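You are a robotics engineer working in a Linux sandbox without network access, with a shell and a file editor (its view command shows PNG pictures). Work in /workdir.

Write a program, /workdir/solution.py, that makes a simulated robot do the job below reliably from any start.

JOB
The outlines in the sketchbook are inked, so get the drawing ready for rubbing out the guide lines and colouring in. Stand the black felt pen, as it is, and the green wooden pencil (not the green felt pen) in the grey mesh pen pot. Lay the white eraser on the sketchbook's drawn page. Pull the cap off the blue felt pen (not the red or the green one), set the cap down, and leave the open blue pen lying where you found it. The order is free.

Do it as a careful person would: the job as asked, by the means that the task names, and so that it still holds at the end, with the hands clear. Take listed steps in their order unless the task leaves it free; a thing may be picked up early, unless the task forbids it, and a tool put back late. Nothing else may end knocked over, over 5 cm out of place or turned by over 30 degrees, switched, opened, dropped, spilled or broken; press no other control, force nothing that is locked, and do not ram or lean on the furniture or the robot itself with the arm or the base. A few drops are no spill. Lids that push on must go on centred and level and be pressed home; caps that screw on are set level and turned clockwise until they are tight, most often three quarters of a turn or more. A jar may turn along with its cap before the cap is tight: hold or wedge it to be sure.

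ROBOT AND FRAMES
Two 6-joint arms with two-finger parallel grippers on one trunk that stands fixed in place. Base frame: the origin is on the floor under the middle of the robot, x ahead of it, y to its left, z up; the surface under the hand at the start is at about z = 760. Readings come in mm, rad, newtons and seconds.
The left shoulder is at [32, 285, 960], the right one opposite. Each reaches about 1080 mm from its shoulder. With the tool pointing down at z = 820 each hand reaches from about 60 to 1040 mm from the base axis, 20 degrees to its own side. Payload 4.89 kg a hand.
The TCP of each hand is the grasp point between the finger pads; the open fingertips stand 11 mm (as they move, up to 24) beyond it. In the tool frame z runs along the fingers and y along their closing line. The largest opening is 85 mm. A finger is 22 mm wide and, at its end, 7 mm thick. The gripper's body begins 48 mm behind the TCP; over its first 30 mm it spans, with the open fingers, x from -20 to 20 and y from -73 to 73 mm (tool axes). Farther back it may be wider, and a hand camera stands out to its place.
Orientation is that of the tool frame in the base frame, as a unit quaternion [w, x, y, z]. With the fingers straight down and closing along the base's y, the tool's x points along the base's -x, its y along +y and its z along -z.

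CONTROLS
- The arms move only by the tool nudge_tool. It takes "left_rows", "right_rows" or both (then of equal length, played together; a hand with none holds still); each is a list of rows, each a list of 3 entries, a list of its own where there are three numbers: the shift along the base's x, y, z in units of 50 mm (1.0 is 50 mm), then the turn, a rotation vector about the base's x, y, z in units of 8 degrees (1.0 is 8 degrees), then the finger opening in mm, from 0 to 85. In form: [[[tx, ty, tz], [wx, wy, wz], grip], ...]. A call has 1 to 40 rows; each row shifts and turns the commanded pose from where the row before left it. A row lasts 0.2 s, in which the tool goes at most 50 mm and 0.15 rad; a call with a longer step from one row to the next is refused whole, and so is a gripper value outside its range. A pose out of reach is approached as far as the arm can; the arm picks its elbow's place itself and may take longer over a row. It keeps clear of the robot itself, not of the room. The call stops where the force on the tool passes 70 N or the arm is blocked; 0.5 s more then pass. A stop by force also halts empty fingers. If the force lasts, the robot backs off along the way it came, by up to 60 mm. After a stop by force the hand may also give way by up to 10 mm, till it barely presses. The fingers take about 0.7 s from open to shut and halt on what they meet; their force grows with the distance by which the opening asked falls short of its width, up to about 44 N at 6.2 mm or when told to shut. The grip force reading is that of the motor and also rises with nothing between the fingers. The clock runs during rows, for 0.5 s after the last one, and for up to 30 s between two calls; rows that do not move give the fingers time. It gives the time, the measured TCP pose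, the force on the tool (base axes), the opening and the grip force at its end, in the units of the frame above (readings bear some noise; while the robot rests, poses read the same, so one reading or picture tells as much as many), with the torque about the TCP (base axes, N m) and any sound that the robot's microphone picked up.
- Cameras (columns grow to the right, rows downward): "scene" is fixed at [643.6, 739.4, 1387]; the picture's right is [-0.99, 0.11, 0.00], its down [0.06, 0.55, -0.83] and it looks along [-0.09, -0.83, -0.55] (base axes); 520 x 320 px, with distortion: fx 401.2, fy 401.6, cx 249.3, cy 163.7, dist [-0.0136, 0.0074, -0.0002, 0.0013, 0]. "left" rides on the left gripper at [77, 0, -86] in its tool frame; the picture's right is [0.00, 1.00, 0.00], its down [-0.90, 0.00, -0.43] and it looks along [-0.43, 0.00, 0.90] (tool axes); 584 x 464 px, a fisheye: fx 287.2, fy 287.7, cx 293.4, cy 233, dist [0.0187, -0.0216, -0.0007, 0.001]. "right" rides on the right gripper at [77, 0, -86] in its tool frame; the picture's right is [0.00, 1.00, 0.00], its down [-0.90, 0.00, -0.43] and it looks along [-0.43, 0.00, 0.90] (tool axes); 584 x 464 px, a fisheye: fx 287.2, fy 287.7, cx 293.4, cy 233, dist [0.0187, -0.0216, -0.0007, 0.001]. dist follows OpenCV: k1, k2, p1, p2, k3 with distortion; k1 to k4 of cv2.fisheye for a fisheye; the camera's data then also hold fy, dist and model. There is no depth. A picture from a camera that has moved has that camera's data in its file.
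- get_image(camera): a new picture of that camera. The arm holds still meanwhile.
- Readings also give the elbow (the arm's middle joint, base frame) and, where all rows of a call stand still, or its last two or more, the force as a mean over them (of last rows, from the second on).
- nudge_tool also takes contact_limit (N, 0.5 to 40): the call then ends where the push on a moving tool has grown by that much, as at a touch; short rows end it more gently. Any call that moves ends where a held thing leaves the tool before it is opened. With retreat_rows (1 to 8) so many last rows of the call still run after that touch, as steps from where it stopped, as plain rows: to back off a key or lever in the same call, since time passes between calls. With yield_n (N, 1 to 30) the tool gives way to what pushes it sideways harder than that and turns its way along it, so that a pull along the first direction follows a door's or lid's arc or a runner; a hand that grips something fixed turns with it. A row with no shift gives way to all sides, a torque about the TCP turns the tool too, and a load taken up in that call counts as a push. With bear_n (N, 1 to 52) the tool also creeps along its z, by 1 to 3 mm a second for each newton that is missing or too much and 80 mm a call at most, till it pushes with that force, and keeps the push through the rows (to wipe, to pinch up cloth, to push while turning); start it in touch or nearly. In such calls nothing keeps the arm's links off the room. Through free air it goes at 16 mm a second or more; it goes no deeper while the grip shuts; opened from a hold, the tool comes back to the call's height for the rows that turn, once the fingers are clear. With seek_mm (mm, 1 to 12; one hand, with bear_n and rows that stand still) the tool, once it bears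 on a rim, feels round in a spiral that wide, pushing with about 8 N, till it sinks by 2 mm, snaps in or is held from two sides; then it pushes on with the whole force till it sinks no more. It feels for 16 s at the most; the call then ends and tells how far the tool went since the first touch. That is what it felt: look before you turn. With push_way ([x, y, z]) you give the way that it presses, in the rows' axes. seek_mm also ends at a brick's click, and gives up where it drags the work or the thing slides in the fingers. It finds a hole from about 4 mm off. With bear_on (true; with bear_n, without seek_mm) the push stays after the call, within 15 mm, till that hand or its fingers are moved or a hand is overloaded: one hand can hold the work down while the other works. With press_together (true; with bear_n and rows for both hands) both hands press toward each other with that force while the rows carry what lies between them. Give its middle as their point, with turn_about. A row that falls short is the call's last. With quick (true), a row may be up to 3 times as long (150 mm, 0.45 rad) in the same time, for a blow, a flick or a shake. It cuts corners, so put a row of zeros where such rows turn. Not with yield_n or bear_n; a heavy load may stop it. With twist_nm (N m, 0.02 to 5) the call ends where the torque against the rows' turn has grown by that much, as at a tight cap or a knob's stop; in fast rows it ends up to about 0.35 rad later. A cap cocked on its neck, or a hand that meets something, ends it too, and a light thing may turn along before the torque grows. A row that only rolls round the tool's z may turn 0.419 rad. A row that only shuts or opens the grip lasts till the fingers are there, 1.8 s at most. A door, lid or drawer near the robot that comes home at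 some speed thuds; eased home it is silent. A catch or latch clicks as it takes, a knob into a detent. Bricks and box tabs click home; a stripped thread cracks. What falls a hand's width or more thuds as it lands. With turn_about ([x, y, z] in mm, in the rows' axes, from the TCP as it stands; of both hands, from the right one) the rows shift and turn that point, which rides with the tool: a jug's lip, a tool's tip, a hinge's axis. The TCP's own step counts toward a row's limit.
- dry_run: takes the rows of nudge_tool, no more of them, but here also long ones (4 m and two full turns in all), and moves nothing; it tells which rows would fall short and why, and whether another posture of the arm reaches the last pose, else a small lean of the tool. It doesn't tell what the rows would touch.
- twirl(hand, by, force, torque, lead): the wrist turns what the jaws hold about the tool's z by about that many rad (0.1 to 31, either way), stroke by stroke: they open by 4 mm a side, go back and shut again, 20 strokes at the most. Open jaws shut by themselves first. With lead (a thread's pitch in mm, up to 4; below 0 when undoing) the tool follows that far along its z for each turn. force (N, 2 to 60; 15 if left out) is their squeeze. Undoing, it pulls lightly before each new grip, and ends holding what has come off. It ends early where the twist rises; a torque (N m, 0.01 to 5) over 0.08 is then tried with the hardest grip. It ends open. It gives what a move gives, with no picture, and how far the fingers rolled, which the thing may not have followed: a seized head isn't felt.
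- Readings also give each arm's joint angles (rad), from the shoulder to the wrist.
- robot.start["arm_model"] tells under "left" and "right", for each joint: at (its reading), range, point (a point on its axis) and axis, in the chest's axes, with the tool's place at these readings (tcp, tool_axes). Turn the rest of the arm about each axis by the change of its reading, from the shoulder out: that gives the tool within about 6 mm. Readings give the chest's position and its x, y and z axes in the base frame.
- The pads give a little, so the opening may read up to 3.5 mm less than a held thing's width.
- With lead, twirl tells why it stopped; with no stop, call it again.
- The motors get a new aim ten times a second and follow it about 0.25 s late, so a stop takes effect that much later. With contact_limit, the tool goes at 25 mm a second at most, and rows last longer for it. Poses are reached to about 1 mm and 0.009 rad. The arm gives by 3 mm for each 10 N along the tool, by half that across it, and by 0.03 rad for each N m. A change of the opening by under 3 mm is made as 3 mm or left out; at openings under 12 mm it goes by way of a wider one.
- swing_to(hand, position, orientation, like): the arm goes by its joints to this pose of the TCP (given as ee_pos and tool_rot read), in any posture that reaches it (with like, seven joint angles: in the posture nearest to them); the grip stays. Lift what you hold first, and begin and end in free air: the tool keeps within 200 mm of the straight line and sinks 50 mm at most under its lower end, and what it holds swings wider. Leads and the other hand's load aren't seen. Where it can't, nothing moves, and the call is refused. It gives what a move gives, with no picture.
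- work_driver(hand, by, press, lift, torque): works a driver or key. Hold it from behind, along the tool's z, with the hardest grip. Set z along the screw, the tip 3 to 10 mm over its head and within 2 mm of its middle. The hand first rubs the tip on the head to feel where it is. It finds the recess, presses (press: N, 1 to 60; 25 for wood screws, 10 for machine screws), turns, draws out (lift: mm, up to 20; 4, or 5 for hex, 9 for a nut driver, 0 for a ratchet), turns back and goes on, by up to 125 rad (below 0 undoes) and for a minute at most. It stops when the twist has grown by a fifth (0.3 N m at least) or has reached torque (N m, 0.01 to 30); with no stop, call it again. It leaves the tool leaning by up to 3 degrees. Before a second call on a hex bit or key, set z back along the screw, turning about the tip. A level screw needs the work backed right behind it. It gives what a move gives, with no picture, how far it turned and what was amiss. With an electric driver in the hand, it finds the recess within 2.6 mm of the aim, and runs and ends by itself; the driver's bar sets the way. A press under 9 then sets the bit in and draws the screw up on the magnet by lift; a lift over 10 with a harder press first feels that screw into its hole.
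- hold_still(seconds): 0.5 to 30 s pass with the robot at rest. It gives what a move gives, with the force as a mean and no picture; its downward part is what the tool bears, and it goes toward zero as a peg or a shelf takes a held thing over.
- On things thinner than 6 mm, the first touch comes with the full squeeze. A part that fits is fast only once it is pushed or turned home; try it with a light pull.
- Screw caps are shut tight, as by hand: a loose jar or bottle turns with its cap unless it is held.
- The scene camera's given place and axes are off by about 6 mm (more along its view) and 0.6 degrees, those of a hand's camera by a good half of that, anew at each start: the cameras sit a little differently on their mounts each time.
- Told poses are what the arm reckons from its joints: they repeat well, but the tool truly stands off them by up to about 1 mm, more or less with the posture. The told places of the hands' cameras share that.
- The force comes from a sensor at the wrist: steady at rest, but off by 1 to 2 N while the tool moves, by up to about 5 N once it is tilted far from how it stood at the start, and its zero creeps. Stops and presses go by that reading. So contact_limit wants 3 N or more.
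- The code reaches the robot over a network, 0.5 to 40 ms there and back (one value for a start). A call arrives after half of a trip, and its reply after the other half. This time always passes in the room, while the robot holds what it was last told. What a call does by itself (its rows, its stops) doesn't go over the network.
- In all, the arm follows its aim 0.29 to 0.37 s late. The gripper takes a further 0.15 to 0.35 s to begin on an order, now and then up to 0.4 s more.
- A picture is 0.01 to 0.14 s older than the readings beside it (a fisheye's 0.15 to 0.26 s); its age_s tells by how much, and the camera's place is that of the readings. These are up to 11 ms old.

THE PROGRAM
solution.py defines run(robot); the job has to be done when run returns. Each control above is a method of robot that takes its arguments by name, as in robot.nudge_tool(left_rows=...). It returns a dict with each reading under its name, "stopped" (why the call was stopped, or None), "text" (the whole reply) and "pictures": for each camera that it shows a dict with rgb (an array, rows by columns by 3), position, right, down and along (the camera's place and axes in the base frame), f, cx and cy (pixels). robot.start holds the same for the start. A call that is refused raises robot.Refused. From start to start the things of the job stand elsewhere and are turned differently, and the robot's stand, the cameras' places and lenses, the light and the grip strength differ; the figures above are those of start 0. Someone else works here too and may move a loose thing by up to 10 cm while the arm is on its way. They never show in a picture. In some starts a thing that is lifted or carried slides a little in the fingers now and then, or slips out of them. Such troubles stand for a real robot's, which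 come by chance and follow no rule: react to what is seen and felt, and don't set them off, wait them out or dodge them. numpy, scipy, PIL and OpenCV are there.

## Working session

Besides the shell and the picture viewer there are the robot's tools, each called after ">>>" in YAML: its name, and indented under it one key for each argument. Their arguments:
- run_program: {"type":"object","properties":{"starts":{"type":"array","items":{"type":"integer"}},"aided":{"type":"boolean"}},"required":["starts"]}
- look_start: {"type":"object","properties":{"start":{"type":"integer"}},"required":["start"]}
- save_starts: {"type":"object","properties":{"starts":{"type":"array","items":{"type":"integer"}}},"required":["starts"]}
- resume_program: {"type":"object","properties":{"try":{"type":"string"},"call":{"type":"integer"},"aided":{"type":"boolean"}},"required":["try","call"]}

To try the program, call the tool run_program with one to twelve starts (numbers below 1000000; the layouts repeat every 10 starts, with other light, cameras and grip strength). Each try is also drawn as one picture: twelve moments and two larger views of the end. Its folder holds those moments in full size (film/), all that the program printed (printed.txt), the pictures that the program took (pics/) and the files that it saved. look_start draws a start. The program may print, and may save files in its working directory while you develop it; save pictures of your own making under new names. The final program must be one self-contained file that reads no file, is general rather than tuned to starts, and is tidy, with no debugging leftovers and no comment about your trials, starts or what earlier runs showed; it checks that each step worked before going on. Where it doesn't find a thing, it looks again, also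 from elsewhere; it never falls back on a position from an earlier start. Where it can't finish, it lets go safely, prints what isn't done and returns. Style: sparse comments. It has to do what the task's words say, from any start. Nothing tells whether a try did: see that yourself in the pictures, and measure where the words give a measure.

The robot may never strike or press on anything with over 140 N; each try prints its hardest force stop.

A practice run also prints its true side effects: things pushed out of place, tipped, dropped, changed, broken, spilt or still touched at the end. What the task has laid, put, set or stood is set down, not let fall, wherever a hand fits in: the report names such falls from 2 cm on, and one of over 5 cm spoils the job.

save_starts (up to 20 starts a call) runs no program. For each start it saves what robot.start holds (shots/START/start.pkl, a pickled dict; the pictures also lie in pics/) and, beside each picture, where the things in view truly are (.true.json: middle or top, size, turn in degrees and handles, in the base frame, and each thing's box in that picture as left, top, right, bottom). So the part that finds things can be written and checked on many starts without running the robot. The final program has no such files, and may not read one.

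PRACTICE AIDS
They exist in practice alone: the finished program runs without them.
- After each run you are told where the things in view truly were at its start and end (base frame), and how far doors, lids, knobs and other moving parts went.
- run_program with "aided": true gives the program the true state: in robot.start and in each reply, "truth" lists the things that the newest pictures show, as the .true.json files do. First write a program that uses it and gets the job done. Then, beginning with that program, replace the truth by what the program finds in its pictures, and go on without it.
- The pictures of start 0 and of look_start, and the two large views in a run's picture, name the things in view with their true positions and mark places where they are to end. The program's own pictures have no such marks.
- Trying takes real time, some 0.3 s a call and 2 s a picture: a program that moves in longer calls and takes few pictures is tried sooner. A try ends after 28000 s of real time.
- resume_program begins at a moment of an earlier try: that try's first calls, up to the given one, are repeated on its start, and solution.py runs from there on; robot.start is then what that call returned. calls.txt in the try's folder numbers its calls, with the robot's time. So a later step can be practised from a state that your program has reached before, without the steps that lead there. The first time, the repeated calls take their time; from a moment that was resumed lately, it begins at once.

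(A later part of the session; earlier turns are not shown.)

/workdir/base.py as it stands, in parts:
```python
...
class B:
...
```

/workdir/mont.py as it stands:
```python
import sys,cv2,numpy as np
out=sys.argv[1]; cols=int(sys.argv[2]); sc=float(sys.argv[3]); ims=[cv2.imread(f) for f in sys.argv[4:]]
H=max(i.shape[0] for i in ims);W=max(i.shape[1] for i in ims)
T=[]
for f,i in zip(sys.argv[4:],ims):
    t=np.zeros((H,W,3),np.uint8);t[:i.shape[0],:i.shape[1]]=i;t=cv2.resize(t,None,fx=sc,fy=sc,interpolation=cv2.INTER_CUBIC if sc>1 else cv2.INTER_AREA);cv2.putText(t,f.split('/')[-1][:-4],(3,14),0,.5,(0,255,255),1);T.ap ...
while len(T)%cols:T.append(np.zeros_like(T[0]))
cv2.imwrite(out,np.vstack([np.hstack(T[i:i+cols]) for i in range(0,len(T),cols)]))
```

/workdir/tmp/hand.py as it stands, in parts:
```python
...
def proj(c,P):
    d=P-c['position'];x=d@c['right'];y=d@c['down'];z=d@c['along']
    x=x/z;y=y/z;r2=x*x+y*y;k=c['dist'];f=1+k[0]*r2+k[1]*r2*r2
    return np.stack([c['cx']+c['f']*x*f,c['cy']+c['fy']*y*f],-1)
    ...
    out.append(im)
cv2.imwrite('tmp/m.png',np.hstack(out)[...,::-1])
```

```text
right t 1.9 rows 6 pos [ 659.9 -330.2 1059.3] err [-0.1 -0.2 -0.7] 0.0028 F [0.4, 0.2, 0.0] w 85.1 0.1 None [] 2.5
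left t 4.0 rows 7 pos [ 658.8  129.7 1059.2] err [-1.2 -0.3 -0.8] 0.002 F [-0.2, -0.5, 0.1] w 85.1 0.1 None [] 2.7
right t 4.0 rows 7 pos [ 559.6 -419.8 1060.3] err [-0.4  0.2  0.3] 0.0028 F [-0.4, -0.1, 0.1] w 85.1 0.1 None [] 2.7
left t 5.9 rows 6 pos [ 860.3   39.8 1030.3] err [ 0.3 -0.2  0.3] 0.0046 F [-0.7, 0.3, -0.5] w 85.1 0.0 None [] 2.2
left t 9.4 rows 13 pos [ 559.6  419.6 1059.9] err [-0.4 -0.4 -0.1] 0.0066 F [-0.3, -0.2, -0.5] w 85.1 0.0 None [] 3.9
right t 9.4 rows 13 pos [ 659.9 -110.4 1060.1] err [-0.1 -0.4  0.1] 0.0 F [0.3, -0.4, 0.6] w 85.1 0.1 None [] 3.9
right t 11.8 rows 9 pos [ 559.8 -420.6 1060.3] err [-0.2 -0.6  0.3] 0.0045 F [-0.3, 0.1, 0.0] w 85.1 0.2 None [] 2.8
left t 14.9 rows 7 pos [ 701.5  195.5 1000.2] err [0.5 0.5 0.2] 0.0049 F [-0.1, -0.6, -0.5] w 85.1 0.0 None [] 3.5
left t 16.3 rows 3 pos [701.2 194.9 909.8] err [ 0.2 -0.1 -0.2] 0.0075 F [-0.6, -0.2, 0.1] w 85.1 0.1 None [] 1.6
left t 18.5 rows 3 pos [ 701.2  194.7 1000.5] err [ 0.2 -0.3  0.5] 0.0072 F [-0.1, -0.4, -0.3] w 85.1 0.1 None [] 2.3
left t 20.8 rows 8 pos [847.6 473.5 979.4] err [-0.4 -0.5 -0.6] 0.006 F [-0.4, -0.3, 0.1] w 85.1 0.0 None [] 2.9
left t 24.3 rows 14 pos [817.8 444.5 979.2] err [-0.2  0.5 -0.8] 0.006 F [0.1, 0.0, -0.2] w 85.1 0.1 None [] 3.9

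start 6: the program ran to its end; ended at 25 s after 18 calls; force stops 0; side effects: none; picture: runs/003_start6/film.png
truly, at the start (base frame, mm): felt pen middle [868.0, -59.0, 781.0], turned -137.0 degrees; pen pot top [617.0, 471.0, 764.0], turned -17.0 degrees; drawing pencil middle [555.0, -350.0, 764.0], turned -90.0 degrees; eraser middle [561.0, 215.0, 766.0], turned 163.0 degrees; sketchbook middle [924.0, -76.0, 770.0], turned -111.0 degrees; felt pen middle [621.0, 1.0, 765.0], turned 0.0 degrees; pen cap middle [781.0, -182.0, 765.0], turned -43.0 degrees; paint jar lid middle [838.0, -252.0, 799.0], turned -73.0 degrees; pen cap middle [621.0, 69.0, 765.0], turned 0.0 degrees; red paint jar middle [838.0, -252.0, 781.0], turned -73.0 degrees; paint jar lid middle [871.0, -270.0, 799.0], turned -113.0 degrees; pen pot middle [617.0, 471.0, 809.0], turned -17.0 degrees; violet paint jar middle [871.0, -270.0, 781.0], turned -113.0 degrees; mobile phone middle [830.0, -417.0, 765.0], turned -127.0 degrees; paint jar lid middle [907.0, -286.0, 766.0], turned -70.0 degrees; white paint jar middle [935.0, -304.0, 781.0], turned 178.0 degrees
truly, at the end (base frame, mm): felt pen middle [868.0, -59.0, 781.0], turned -137.0 degrees; pen pot top [617.0, 471.0, 764.0], turned -17.0 degrees; drawing pencil middle [555.0, -350.0, 764.0], turned -90.0 degrees; eraser middle [561.0, 215.0, 766.0], turned 163.0 degrees; sketchbook middle [924.0, -76.0, 770.0], turned -111.0 degrees; felt pen middle [621.0, 1.0, 765.0], turned 0.0 degrees; pen pot middle [617.0, 471.0, 809.0], turned -17.0 degrees; water spray trigger middle [740.0, -650.0, 940.0], turned to -0.0 degrees (shut 0.0, open 20.0); ruler middle [880.0, 595.0, 761.0], turned -2.0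 degrees; water spray middle [735.0, -680.0, 872.0], turned -100.0 degrees; mobile phone middle [830.0, -417.0, 765.0], turned -127.0 degrees; paint jar lid middle [838.0, -252.0, 799.0], turned -73.0 degrees; pen cap middle [977.0, 382.0, 765.0], turned 172.0 degrees; paint palette middle [863.0, 172.0, 764.0], turned -90.0 degrees; pen cap middle [621.0, 69.0, 765.0], turned 0.0 degrees; felt pen middle [986.0, 449.0, 765.0], turned 172.0 degrees
truly, parts that move: water spray trigger turns from 0 (shut) to 20 (open) degrees: -0 at the start, -0 to -0 on the way, -0 at the end; lamp head turns from 0 (shut) to 75 (open) degrees: -0 at the start, -0 to -0 on the way, -0 at the end; painted page turns from 0 (shut) to 181 (open) degrees: -0 at the start, -0 to -0 on the way, -0 at the end; third page turns from 0 (shut) to 181 (open) degrees: -0 at the start, -0 to -0 on the way, -0 at the end
left t 1.9 rows 6 pos [ 660.4  400.9 1060.1] err [0.4 0.9 0.1] 0.002 F [-0.5, 0.2, 0.2] w 85.2 0.0 None [] 2.1
right t 1.9 rows 6 pos [ 659.5 -330.6 1059.9] err [-0.5 -0.6 -0.1] 0.0028 F [0.4, 0.2, 0.5] w 85.2 0.1 None [] 2.1
left t 4.9 rows 7 pos [ 658.8  130.5 1059.7] err [-1.2  0.5 -0.3] 0.0 F [0.1, 0.3, 0.7] w 85.2 0.1 None [] 3.1
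right t 4.9 rows 7 pos [ 560.2 -419.4 1060.1] err [0.2 0.6 0.1] 0.002 F [0.0, -0.3, 0.4] w 85.2 0.0 None [] 3.1
left t 6.8 rows 6 pos [ 860.    39.2 1030.2] err [ 0.  -0.8  0.2] 0.0038 F [0.0, 0.2, 0.7] w 85.2 0.1 None [] 1.9
left t 10.9 rows 13 pos [ 559.7  419.8 1059.6] err [-0.3 -0.2 -0.4] 0.0045 F [-0.2, 0.1, 0.4] w 85.2 0.0 None [] 4.3
right t 10.9 rows 13 pos [ 661.  -110.9 1060.2] err [ 1.  -0.9  0.2] 0.0082 F [0.0, 0.2, 0.4] w 85.2 0.1 None [] 4.3
right t 14.3 rows 9 pos [ 560.1 -418.7 1060.2] err [0.1 1.3 0.2] 0.0045 F [0.4, 0.2, 0.4] w 85.2 0.0 None [] 3.1
left t 16.3 rows 6 pos [ 591.1  215.2 1000. ] err [0.1 0.2 0. ] 0.0057 F [-0.7, 0.6, 0.2] w 85.2 0.0 None [] 2.7
left t 18.4 rows 3 pos [590.1 215.2 910.2] err [-0.9  0.2  0.2] 0.0063 F [-0.4, 0.1, -0.1] w 85.2 0.1 None [] 2.3
left t 19.7 rows 3 pos [590.5 215.1 999.7] err [-0.5  0.1 -0.3] 0.002 F [-0.3, 0.1, -0.2] w 85.2 0.1 None [] 1.4
left t 21.7 rows 7 pos [647.7 471.5 980.3] err [0.7 0.5 0.3] 0.0028 F [-0.2, -0.1, -0.4] w 85.2 0.0 None [] 2.5
left t 25.2 rows 14 pos [616.9 439.7 979.5] err [-0.1 -1.3 -0.5] 0.006 F [0.1, 0.4, 0.6] w 85.2 0.1 None [] 3.7

start 7: the program ran to its end; ended at 28 s after 18 calls; force stops 0; side effects: none; picture: runs/003_start7/film.png
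truly, at the start (base frame, mm): felt pen middle [968.0, -9.0, 781.0], turned -137.0 degrees; pen pot top [730.0, 505.0, 764.0], turned 140.0 degrees; drawing pencil middle [655.0, -300.0, 764.0], turned -90.0 degrees; eraser middle [780.0, -40.0, 766.0], turned 71.0 degrees; sketchbook middle [1024.0, -26.0, 770.0], turned -111.0 degrees; felt pen middle [721.0, 51.0, 765.0], turned 0.0 degrees; pen cap middle [721.0, 119.0, 765.0], turned 0.0 degrees; pen pot middle [730.0, 505.0, 809.0], turned 140.0 degrees; paint palette middle [963.0, 222.0, 764.0], turned -90.0 degrees; pen cap middle [881.0, -132.0, 765.0], turned -43.0 degrees
truly, at the end (base frame, mm): felt pen middle [968.0, -9.0, 781.0], turned -137.0 degrees; pen pot top [730.0, 505.0, 764.0], turned 140.0 degrees; drawing pencil middle [655.0, -300.0, 764.0], turned -90.0 degrees; eraser middle [780.0, -40.0, 766.0], turned 71.0 degrees; sketchbook middle [1024.0, -26.0, 770.0], turned -111.0 degrees; felt pen middle [721.0, 51.0, 765.0], turned 0.0 degrees; pen pot middle [730.0, 505.0, 809.0], turned 140.0 degrees; water spray trigger middle [840.0, -600.0, 940.0], turned to -0.0 degrees (shut 0.0, open 20.0); ruler middle [980.0, 645.0, 761.0], turned -2.0 degrees; paint palette middle [963.0, 222.0, 764.0], turned -90.0 degrees; pen cap middle [1077.0, 432.0, 765.0], turned 172.0 degrees; water spray middle [835.0, -630.0, 872.0], turned -100.0 degrees; pen cap middle [721.0, 119.0, 765.0], turned 0.0 degrees; felt pen middle [1086.0, 499.0, 765.0], turned 172.0 degrees
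truly, parts that move: water spray trigger turns from 0 (shut) to 20 (open) degrees: -0 at the start, -0 to -0 on the way, -0 at the end; painted page turns from 0 (shut) to 181 (open) degrees: -0 at the start, -0 to -0 on the way, -0 at the end; second page turns from 0 (shut) to 181 (open) degrees: -0 at the start, -0 to -0 on the way, -0 at the end; third page turns from 0 (shut) to 181 (open) degrees: -0 at the start, -0 to -0 on the way, -0 at the end
left t 1.8 rows 6 pos [ 659.8  400.7 1060.6] err [-0.2  0.7  0.6] 0.004 F [-0.4, 0.3, 0.5] w 85.3 0.1 None [] 2.2
right t 1.8 rows 6 pos [ 660.1 -330.1 1060.4] err [ 0.1 -0.1  0.4] 0.0045 F [-0.3, 0.2, 0.3] w 85.3 0.0 None [] 2.2
left t 3.9 rows 7 pos [ 659.1  128.9 1058.9] err [-0.9 -1.1 -1.1] 0.0049 F [0.2, 0.7, -0.1] w 85.3 0.1 None [] 2.1
right t 3.9 rows 7 pos [ 559.9 -419.8 1059.3] err [-0.1  0.2 -0.7] 0.0028 F [-0.5, 0.2, 0.1] w 85.3 0.0 None [] 2.1
left t 5.7 rows 6 pos [ 860.6   40.3 1031.5] err [0.6 0.3 1.5] 0.0027 F [-0.3, 1.0, 1.0] w 85.3 0.1 None [] 1.9
left t 9.8 rows 13 pos [ 561.9  420.3 1059.3] err [ 1.9  0.3 -0.7] 0.0066 F [0.1, -0.1, 0.6] w 85.3 0.1 None [] 3.6
right t 9.8 rows 13 pos [ 659.6 -110.8 1059.1] err [-0.4 -0.8 -0.9] 0.0 F [0.1, -0.5, 0.8] w 85.3 0.0 None [] 3.6
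right t 13.1 rows 9 pos [ 560.1 -418.8 1060.2] err [0.1 1.2 0.2] 0.0 F [-0.4, -1.1, 0.4] w 85.3 0.1 None [] 3.3
left t 16.6 rows 14 pos [808.2 -40.4 997.8] err [-1.8 -0.4 -2.2] 0.006 F [0.4, -0.2, -0.1] w 85.3 0.0 None [] 4.0
left t 18.0 rows 3 pos [810.8 -40.2 911.6] err [ 0.8 -0.2  1.6] 0.0066 F [-0.3, -0.4, 0.2] w 85.3 0.0 None [] 1.3
left t 19.2 rows 3 pos [809.1 -40.  999.9] err [-0.9  0.  -0.1] 0.0075 F [-0.2, 1.0, -0.4] w 85.3 0.1 None [] 1.2
left t 23.5 rows 14 pos [760.8 503.7 980.5] err [ 0.8 -1.3  0.5] 0.0108 F [-0.1, 0.4, 0.0] w 85.3 0.0 None [] 5.0
left t 27.7 rows 14 pos [729.4 476.6 980.7] err [-0.6  1.6  0.7] 0.0062 F [0.1, -0.3, 0.8] w 85.3 0.0 None [] 4.0

start 8: the program ran to its end; ended at 26 s after 18 calls; force stops 0; side effects: none; picture: runs/003_start8/film.png
truly, at the start (base frame, mm): felt pen middle [918.0, -59.0, 781.0], turned -137.0 degrees; pen pot top [661.0, 543.0, 764.0], turned -11.0 degrees; drawing pencil middle [605.0, -350.0, 764.0], turned -90.0 degrees; eraser middle [596.0, 99.0, 766.0], turned -39.0 degrees; sketchbook middle [974.0, -76.0, 770.0], turned -111.0 degrees; felt pen middle [671.0, 1.0, 765.0], turned 0.0 degrees; pen pot middle [661.0, 543.0, 809.0], turned -11.0 degrees; pen cap middle [671.0, 69.0, 765.0], turned 0.0 degrees; pen cap middle [831.0, -182.0, 765.0], turned -43.0 degrees; paint jar lid middle [888.0, -252.0, 799.0], turned -73.0 degrees; red paint jar middle [888.0, -252.0, 781.0], turned -73.0 degrees
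truly, at the end (base frame, mm): felt pen middle [918.0, -59.0, 781.0], turned -137.0 degrees; pen pot top [661.0, 543.0, 764.0], turned -11.0 degrees; drawing pencil middle [605.0, -350.0, 764.0], turned -90.0 degrees; eraser middle [596.0, 99.0, 766.0], turned -39.0 degrees; sketchbook middle [974.0, -76.0, 770.0], turned -111.0 degrees; felt pen middle [671.0, 1.0, 765.0], turned 0.0 degrees; pen pot middle [661.0, 543.0, 809.0], turned -11.0 degrees; water spray trigger middle [790.0, -650.0, 940.0], turned to -0.0 degrees (shut 0.0, open 20.0); ruler middle [930.0, 595.0, 761.0], turned -2.0 degrees; water spray middle [785.0, -680.0, 872.0], turned -100.0 degrees; mobile phone middle [880.0, -417.0, 765.0], turned -127.0 degrees; felt pen middle [1036.0, 449.0, 765.0], turned 172.0 degrees; pen cap middle [1027.0, 382.0, 765.0], turned 172.0 degrees
truly, parts that move: water spray trigger turns from 0 (shut) to 20 (open) degrees: -0 at the start, -0 to -0 on the way, -0 at the end; lamp head turns from 0 (shut) to 75 (open) degrees: -0 at the start, -0 to -0 on the way, -0 at the end; painted page turns from 0 (shut) to 181 (open) degrees: -0 at the start, -0 to -0 on the way, -0 at the end; second page turns from 0 (shut) to 181 (open) degrees: -0 at the start, -0 to -0 on the way, -0 at the end
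left t 2.0 rows 6 pos [ 660.2  400.2 1060.5] err [0.2 0.2 0.5] 0.0 F [-0.3, -0.4, -0.4] w 85.1 0.0 None [] 2.4
right t 2.0 rows 6 pos [ 660.1 -330.  1059.7] err [ 0.1  0.  -0.3] 0.002 F [0.2, 0.0, 0.3] w 85.1 0.1 None [] 2.4
left t 4.9 rows 7 pos [ 660.7  131.4 1060.3] err [0.7 1.4 0.3] 0.0 F [0.1, 0.2, 0.2] w 85.1 0.0 None [] 3.1
right t 4.9 rows 7 pos [ 560.3 -419.6 1059.9] err [ 0.3  0.4 -0.1] 0.0 F [0.5, 0.7, 0.1] w 85.1 0.0 None [] 3.1
left t 6.7 rows 6 pos [ 859.    39.9 1030. ] err [-1.  -0.1  0. ] 0.0048 F [0.6, -0.6, 0.1] w 85.1 0.0 None [] 2.0
left t 10.8 rows 13 pos [ 560.6  418.2 1060.1] err [ 0.6 -1.8  0.1] 0.0075 F [0.2, 0.3, -0.4] w 85.1 0.1 None [] 4.3
right t 10.8 rows 13 pos [ 660.1 -111.9 1059.4] err [ 0.1 -1.9 -0.6] 0.002 F [0.7, 0.4, 0.7] w 85.1 0.0 None [] 4.3
right t 14.1 rows 9 pos [ 559.6 -418.6 1060.6] err [-0.4  1.4  0.6] 0.002 F [1.0, -0.6, 0.5] w 85.1 0.1 None [] 3.1
left t 16.7 rows 9 pos [625.6  98.3 999.5] err [-0.4 -0.7 -0.5] 0.0094 F [0.1, 0.8, -0.2] w 85.1 0.0 None [] 3.2
left t 17.9 rows 3 pos [626.1  99.3 910.1] err [0.1 0.3 0.1] 0.006 F [0.3, 0.0, 0.1] w 85.1 0.0 None [] 1.5
left t 19.2 rows 3 pos [ 625.9   99.4 1000.1] err [-0.1  0.4  0.1] 0.0049 F [0.1, -0.3, -0.9] w 85.1 0.0 None [] 1.4
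left t 22.2 rows 12 pos [690.9 543.  979.6] err [-0.1  0.  -0.4] 0.0087 F [-0.5, -0.4, -0.1] w 85.1 0.1 None [] 3.5
left t 25.6 rows 14 pos [661.2 513.3 979.6] err [ 0.2  0.3 -0.4] 0.0092 F [0.3, 0.3, -0.1] w 85.1 0.0 None [] 3.8

start 9: the program ran to its end; ended at 25 s after 18 calls; force stops 0; side effects: none; picture: runs/003_start9/film.png
truly, at the start (base frame, mm): felt pen middle [918.0, -109.0, 781.0], turned -137.0 degrees; pen pot top [718.0, 476.0, 764.0], turned 104.0 degrees; drawing pencil middle [605.0, -400.0, 764.0], turned -90.0 degrees; eraser middle [750.0, -139.0, 766.0], turned -26.0 degrees; sketchbook middle [974.0, -126.0, 770.0], turned -111.0 degrees; felt pen middle [671.0, -49.0, 765.0], turned 0.0 degrees; pen cap middle [671.0, 19.0, 765.0], turned 0.0 degrees; pen cap middle [831.0, -232.0, 765.0], turned -43.0 degrees; paint jar lid middle [888.0, -302.0, 799.0], turned -73.0 degrees; pen pot middle [718.0, 476.0, 809.0], turned 104.0 degrees; paint palette middle [913.0, 122.0, 764.0], turned -90.0 degrees; red paint jar middle [888.0, -302.0, 781.0], turned -73.0 degrees; paint jar lid middle [921.0, -320.0, 799.0], turned -113.0 degrees; violet paint jar middle [921.0, -320.0, 781.0], turned -113.0 degrees; mobile phone middle [880.0, -467.0, 765.0], turned -127.0 degrees; paint jar lid middle [957.0, -336.0, 766.0], turned -70.0 degrees
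truly, at the end (base frame, mm): felt pen middle [918.0, -109.0, 781.0], turned -137.0 degrees; pen pot top [718.0, 476.0, 764.0], turned 104.0 degrees; drawing pencil middle [605.0, -400.0, 764.0], turned -90.0 degrees; eraser middle [750.0, -139.0, 766.0], turned -26.0 degrees; sketchbook middle [974.0, -126.0, 770.0], turned -111.0 degrees; felt pen middle [671.0, -49.0, 765.0], turned 0.0 degrees; pen pot middle [718.0, 476.0, 809.0], turned 104.0 degrees; ruler middle [930.0, 545.0, 761.0], turned -2.0 degrees; water spray trigger middle [790.0, -700.0, 940.0], turned to -0.0 degrees (shut 0.0, open 20.0); felt pen middle [1036.0, 399.0, 765.0], turned 172.0 degrees; pen cap middle [1027.0, 332.0, 765.0], turned 172.0 degrees; paint jar lid middle [888.0, -302.0, 799.0], turned -73.0 degrees; paint palette middle [913.0, 122.0, 764.0], turned -90.0 degrees; mobile phone middle [880.0, -467.0, 765.0], turned -127.0 degrees; water spray middle [785.0, -730.0, 872.0], turned -100.0 degrees; pen cap middle [831.0, -232.0, 765.0], turned -43.0 degrees
truly, parts that move: water spray trigger turns from 0 (shut) to 20 (open) degrees: -0 at the start, -0 to -0 on the way, -0 at the end; lamp head turns from 0 (shut) to 75 (open) degrees: -0 at the start, -0 to -0 on the way, -0 at the end; painted page turns from 0 (shut) to 181 (open) degrees: -0 at the start, -0 to -0 on the way, -0 at the end; second page turns from 0 (shut) to 181 (open) degrees: -0 at the start, -0 to -0 on the way, -0 at the end; third page turns from 0 (shut) to 181 (open) degrees: -0 at the start, -0 to -0 on the way, -0 at the end
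left t 1.8 rows 5 pos [ 659.3  400.3 1059.7] err [-0.7  0.3 -0.3] 0.002 F [-0.1, -0.2, -0.1] w 85.2 0.0 None [] 2.3
right t 1.8 rows 5 pos [ 660.4 -329.9 1059.6] err [ 0.4  0.1 -0.4] 0.0 F [-0.2, 0.6, 0.2] w 85.2 0.0 None [] 2.3
left t 4.1 rows 7 pos [ 660.2  129.3 1060.1] err [ 0.2 -0.7  0.1] 0.002 F [-0.1, 0.1, -0.1] w 85.2 0.0 None [] 2.2
right t 4.1 rows 7 pos [ 560.  -420.4 1060.1] err [ 0.  -0.4  0.1] 0.0 F [0.4, 0.6, 0.2] w 85.2 0.1 None [] 2.2
left t 6.1 rows 6 pos [ 860.1   40.4 1029.9] err [ 0.1  0.4 -0.1] 0.004 F [0.5, 0.0, -0.3] w 85.2 0.1 None [] 2.2
left t 9.6 rows 13 pos [ 560.   419.7 1059.5] err [ 0.  -0.3 -0.5] 0.0066 F [0.6, -0.3, 0.1] w 85.2 0.1 None [] 3.6
right t 9.6 rows 13 pos [ 660.5 -109.5 1060.7] err [0.5 0.5 0.7] 0.002 F [-0.6, 0.0, 0.5] w 85.2 0.1 None [] 3.6
right t 12.0 rows 9 pos [ 559.7 -420.1 1059.9] err [-0.3 -0.1 -0.1] 0.0045 F [-0.3, 0.5, 0.7] w 85.2 0.2 None [] 2.6
left t 15.9 rows 16 pos [ 765.2 -102.9 1003.4] err [-14.8  36.1   3.4] 0.0089 F [0.1, -0.1, 0.2] w 85.2 0.1 None [] 5.5
left t 17.1 rows 3 pos [ 773.  -125.2  941. ] err [-7.  13.8 31. ] 0.0089 F [0.2, 0.4, -0.4] w 85.2 0.0 None [] 1.3
left t 18.0 rows 2 pos [ 773.1 -125.3  943.9] err [ -6.9  13.7 -56.1] 0.01 F [0.0, 0.0, -0.1] w 85.2 0.0 None [] 0.9
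left t 22.0 rows 16 pos [746.8 477.  980.7] err [-1.2  1.   0.7] 0.0092 F [0.0, 0.2, -0.2] w 85.2 0.0 None [] 4.2
left t 25.5 rows 14 pos [718.4 446.  979.3] err [ 0.4  0.  -0.7] 0.0069 F [0.4, 1.0, -0.2] w 85.2 0.1 None [] 3.3
```

```bash
cd /workdir
python3 - <<'E'
import pickle,cv2,numpy as np
for nm,names in(('a',['L1','L2']),('b',['E1','P1'])):
  rows=[]
  for s in range(10):
    D=pickle.load(open(f'/workdir/runs/003_start{s}/data.pkl','rb'))
    S={x['name']:x for x in D['shots']}
    if nm=='a': rows.append(np.hstack([S[n]['pic']['rgb'][0:330,60:524] for n in names]))
    else: rows.append(np.hstack([S[n]['pic']['rgb'][60:300,172:412] for n in names]))
  k=2 if nm=='a' else 3
  while len(rows)%k: rows.append(rows[0]*0)
  cv2.imwrite(f'/workdir/tmp/m{nm}.png',np.vstack([np.hstack(rows[i:i+k]) for i in range(0,len(rows),k)])[...,::-1])
E
```

```text
(no output)
```

View /workdir/tmp/ma.png

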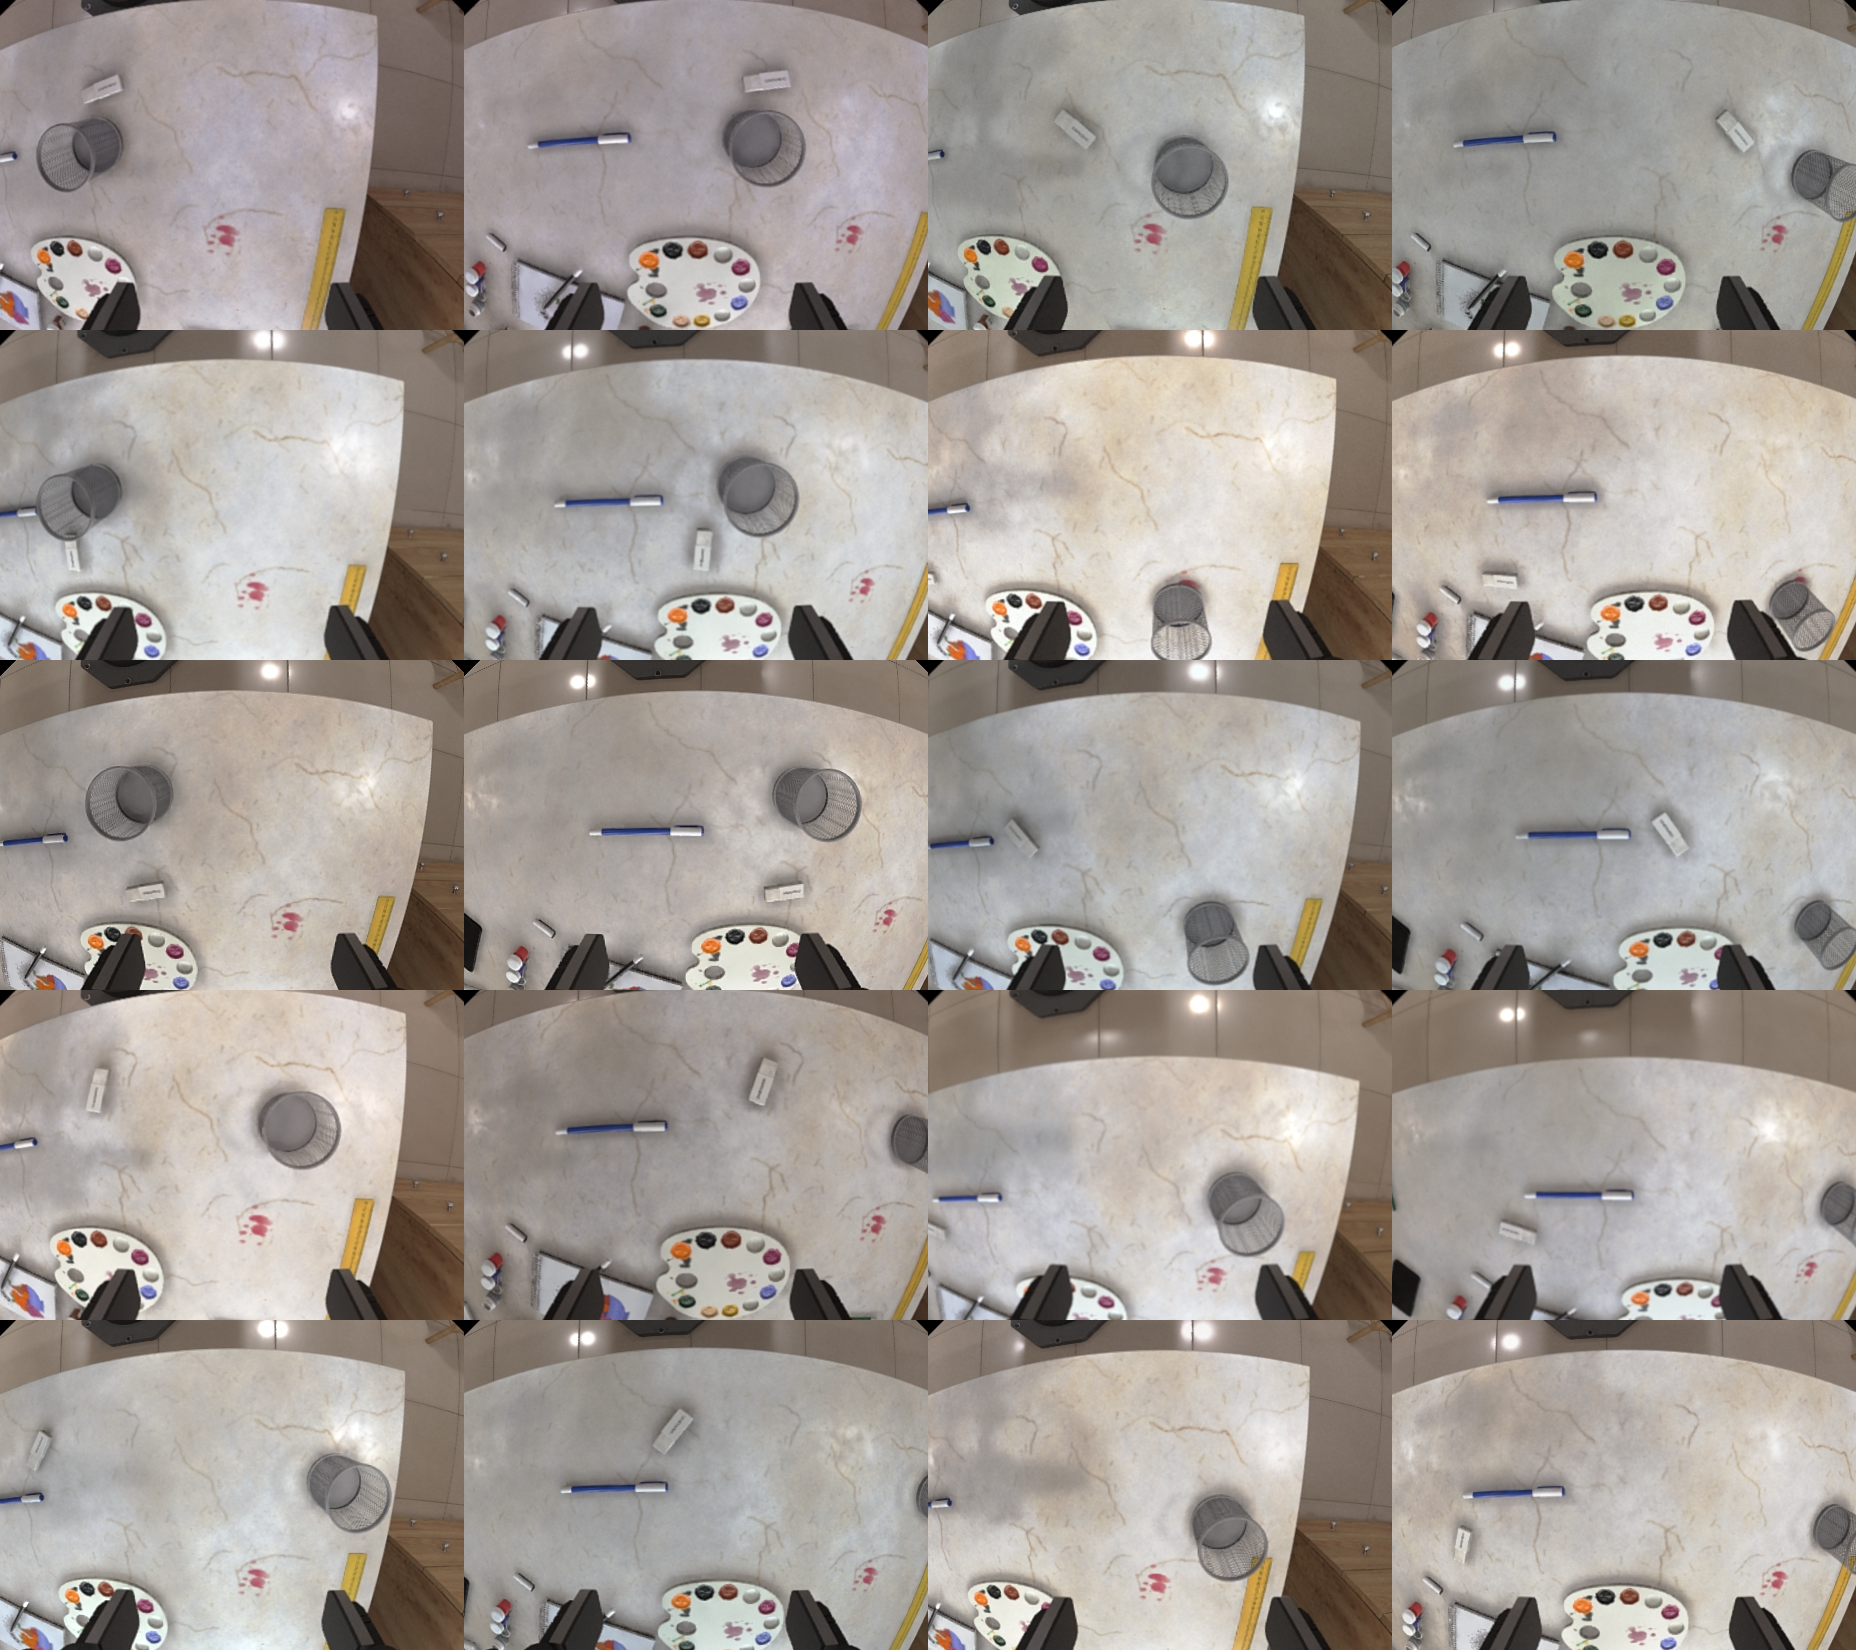

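View /workdir/tmp/mb.png

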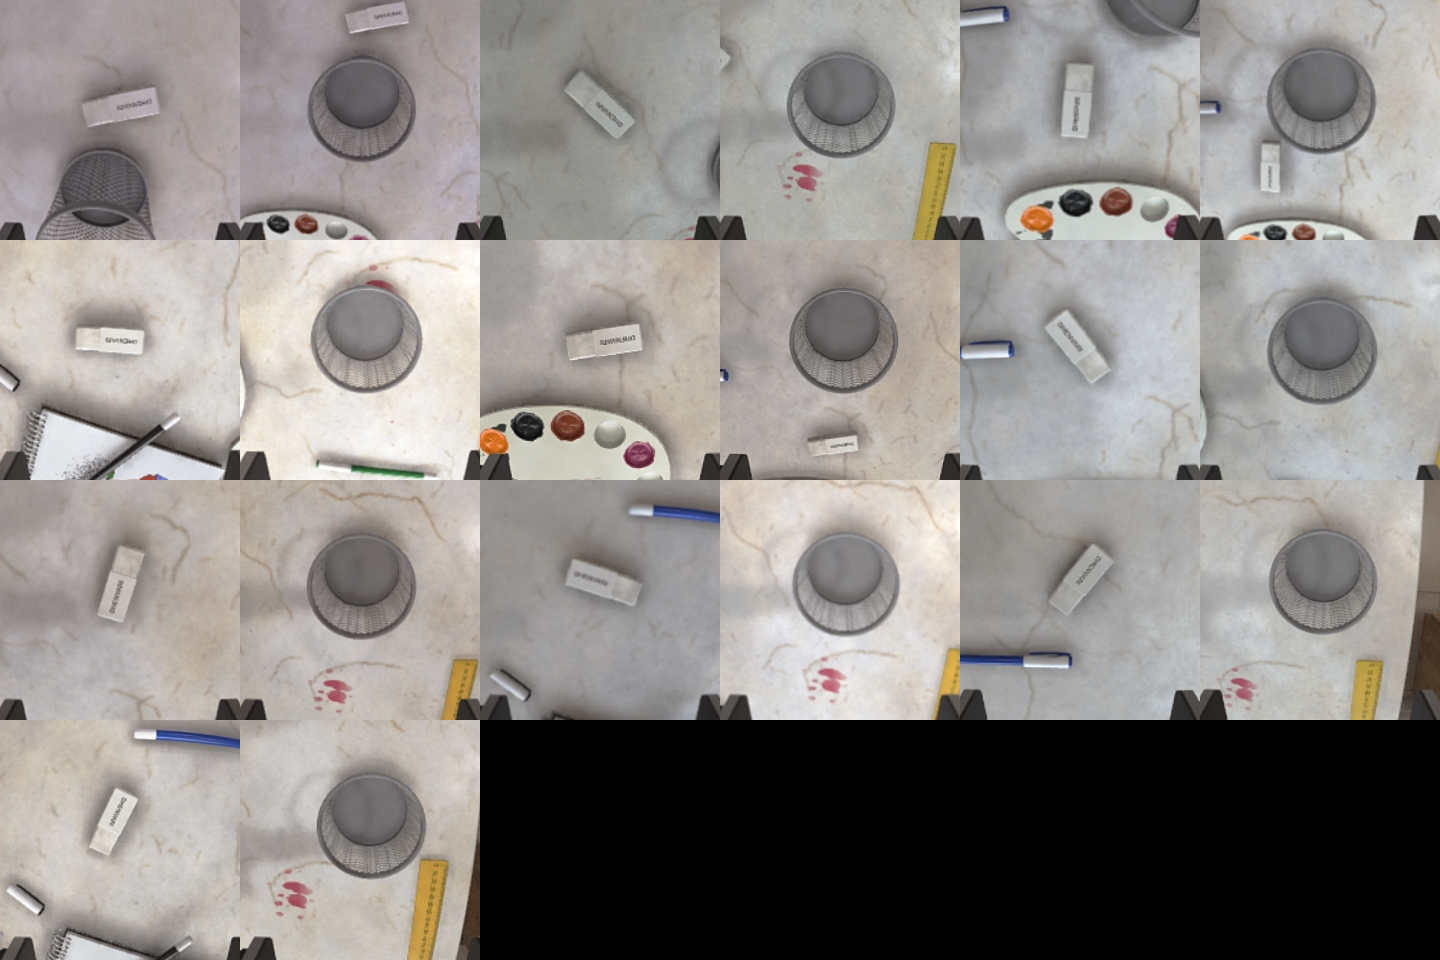

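```bash
cd /workdir; cat > tmp/rect.py <<'E'
import pickle,numpy as np,cv2
def proj(c,P):
    d=P-c['position'];x=d@c['right'];y=d@c['down'];z=d@c['along']
    r=np.hypot(x,y)+1e-9;t=np.arctan2(r,z);k=c['dist'];t2=t*t;td=t*(1+t2*(k[0]+t2*(k[1]+t2*(k[2]+t2*k[3]))))
    return np.stack([c['cx']+c['f']*td*x/r,c['cy']+c['fy']*td*y/r],-1)
def rect(c,ctr,ang,hu,hv,s=4):
    a=np.radians(ang);u,v=np.meshgrid(np.arange(-hu,hu,1/s),np.arange(-hv,hv,1/s))
    P=np.array(ctr)+u[...,None]*[np.cos(a),np.sin(a),0]+v[...,None]*[-np.sin(a),np.cos(a),0]
    m=proj(c,P).astype(np.float32);im=cv2.remap(c['rgb'],m[...,0],m[...,1],cv2.INTER_CUBIC).copy()
    for x in range(-(hu//10)*10,hu,10): X=int((x+hu)*s);cv2.line(im,(X,0),(X,8),(255,0,0));(x%20==0) and cv2.putText(im,str(x),(X-8,20),0,.35,(255,0,0))
    for y in range(-(hv//10)*10,hv,10): Y=int((y+hv)*s);cv2.line(im,(0,Y),(8,Y),(255,0,0));(y%20==0) and cv2.putText(im,str(y),(10,Y+3),0,.35,(255,0,0))
    return im
L=lambda n,c:pickle.load(open(f'runs/002_start0/{n}.pkl','rb'))['pictures'][c]
D=lambda s,n:[x for x in pickle.load(open(f'runs/003_start{s}/data.pkl','rb'))['shots'] if x['name']==n][0]['pic']
A=[rect(L('a4','left'),(868,-109,781),-47,100,20),rect(L('a5','right'),(555,-400,764),180,100,15),rect(L('a6','left'),(621,-48.5,765),90,100,15),
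 np.hstack([rect(D(0,'E1'),(546,220,772),-78,50,25),rect(D(4,'E1'),(763,264,772),-81,50,25)]),np.hstack([rect(D(2,'P1'),(652,204,858),0,50,50),rect(D(2,'P1'),(652,204,764),0,50,50)])]
A=np.vstack(A);B=rect(D(0,'L3'),(922,-118,776),69,130,95,3.5)
im=np.zeros((A.shape[0],A.shape[1]+B.shape[1],3),np.uint8);im[:,:A.shape[1]]=A;im[:B.shape[0],A.shape[1]:]=B
C=D(0,'L3')['rgb'][:330];im[-330:,A.shape[1]:A.shape[1]+584]=C
cv2.imwrite('tmp/m.png',im[...,::-1])
E
python3 tmp/rect.py
```

```text
(no output)
```

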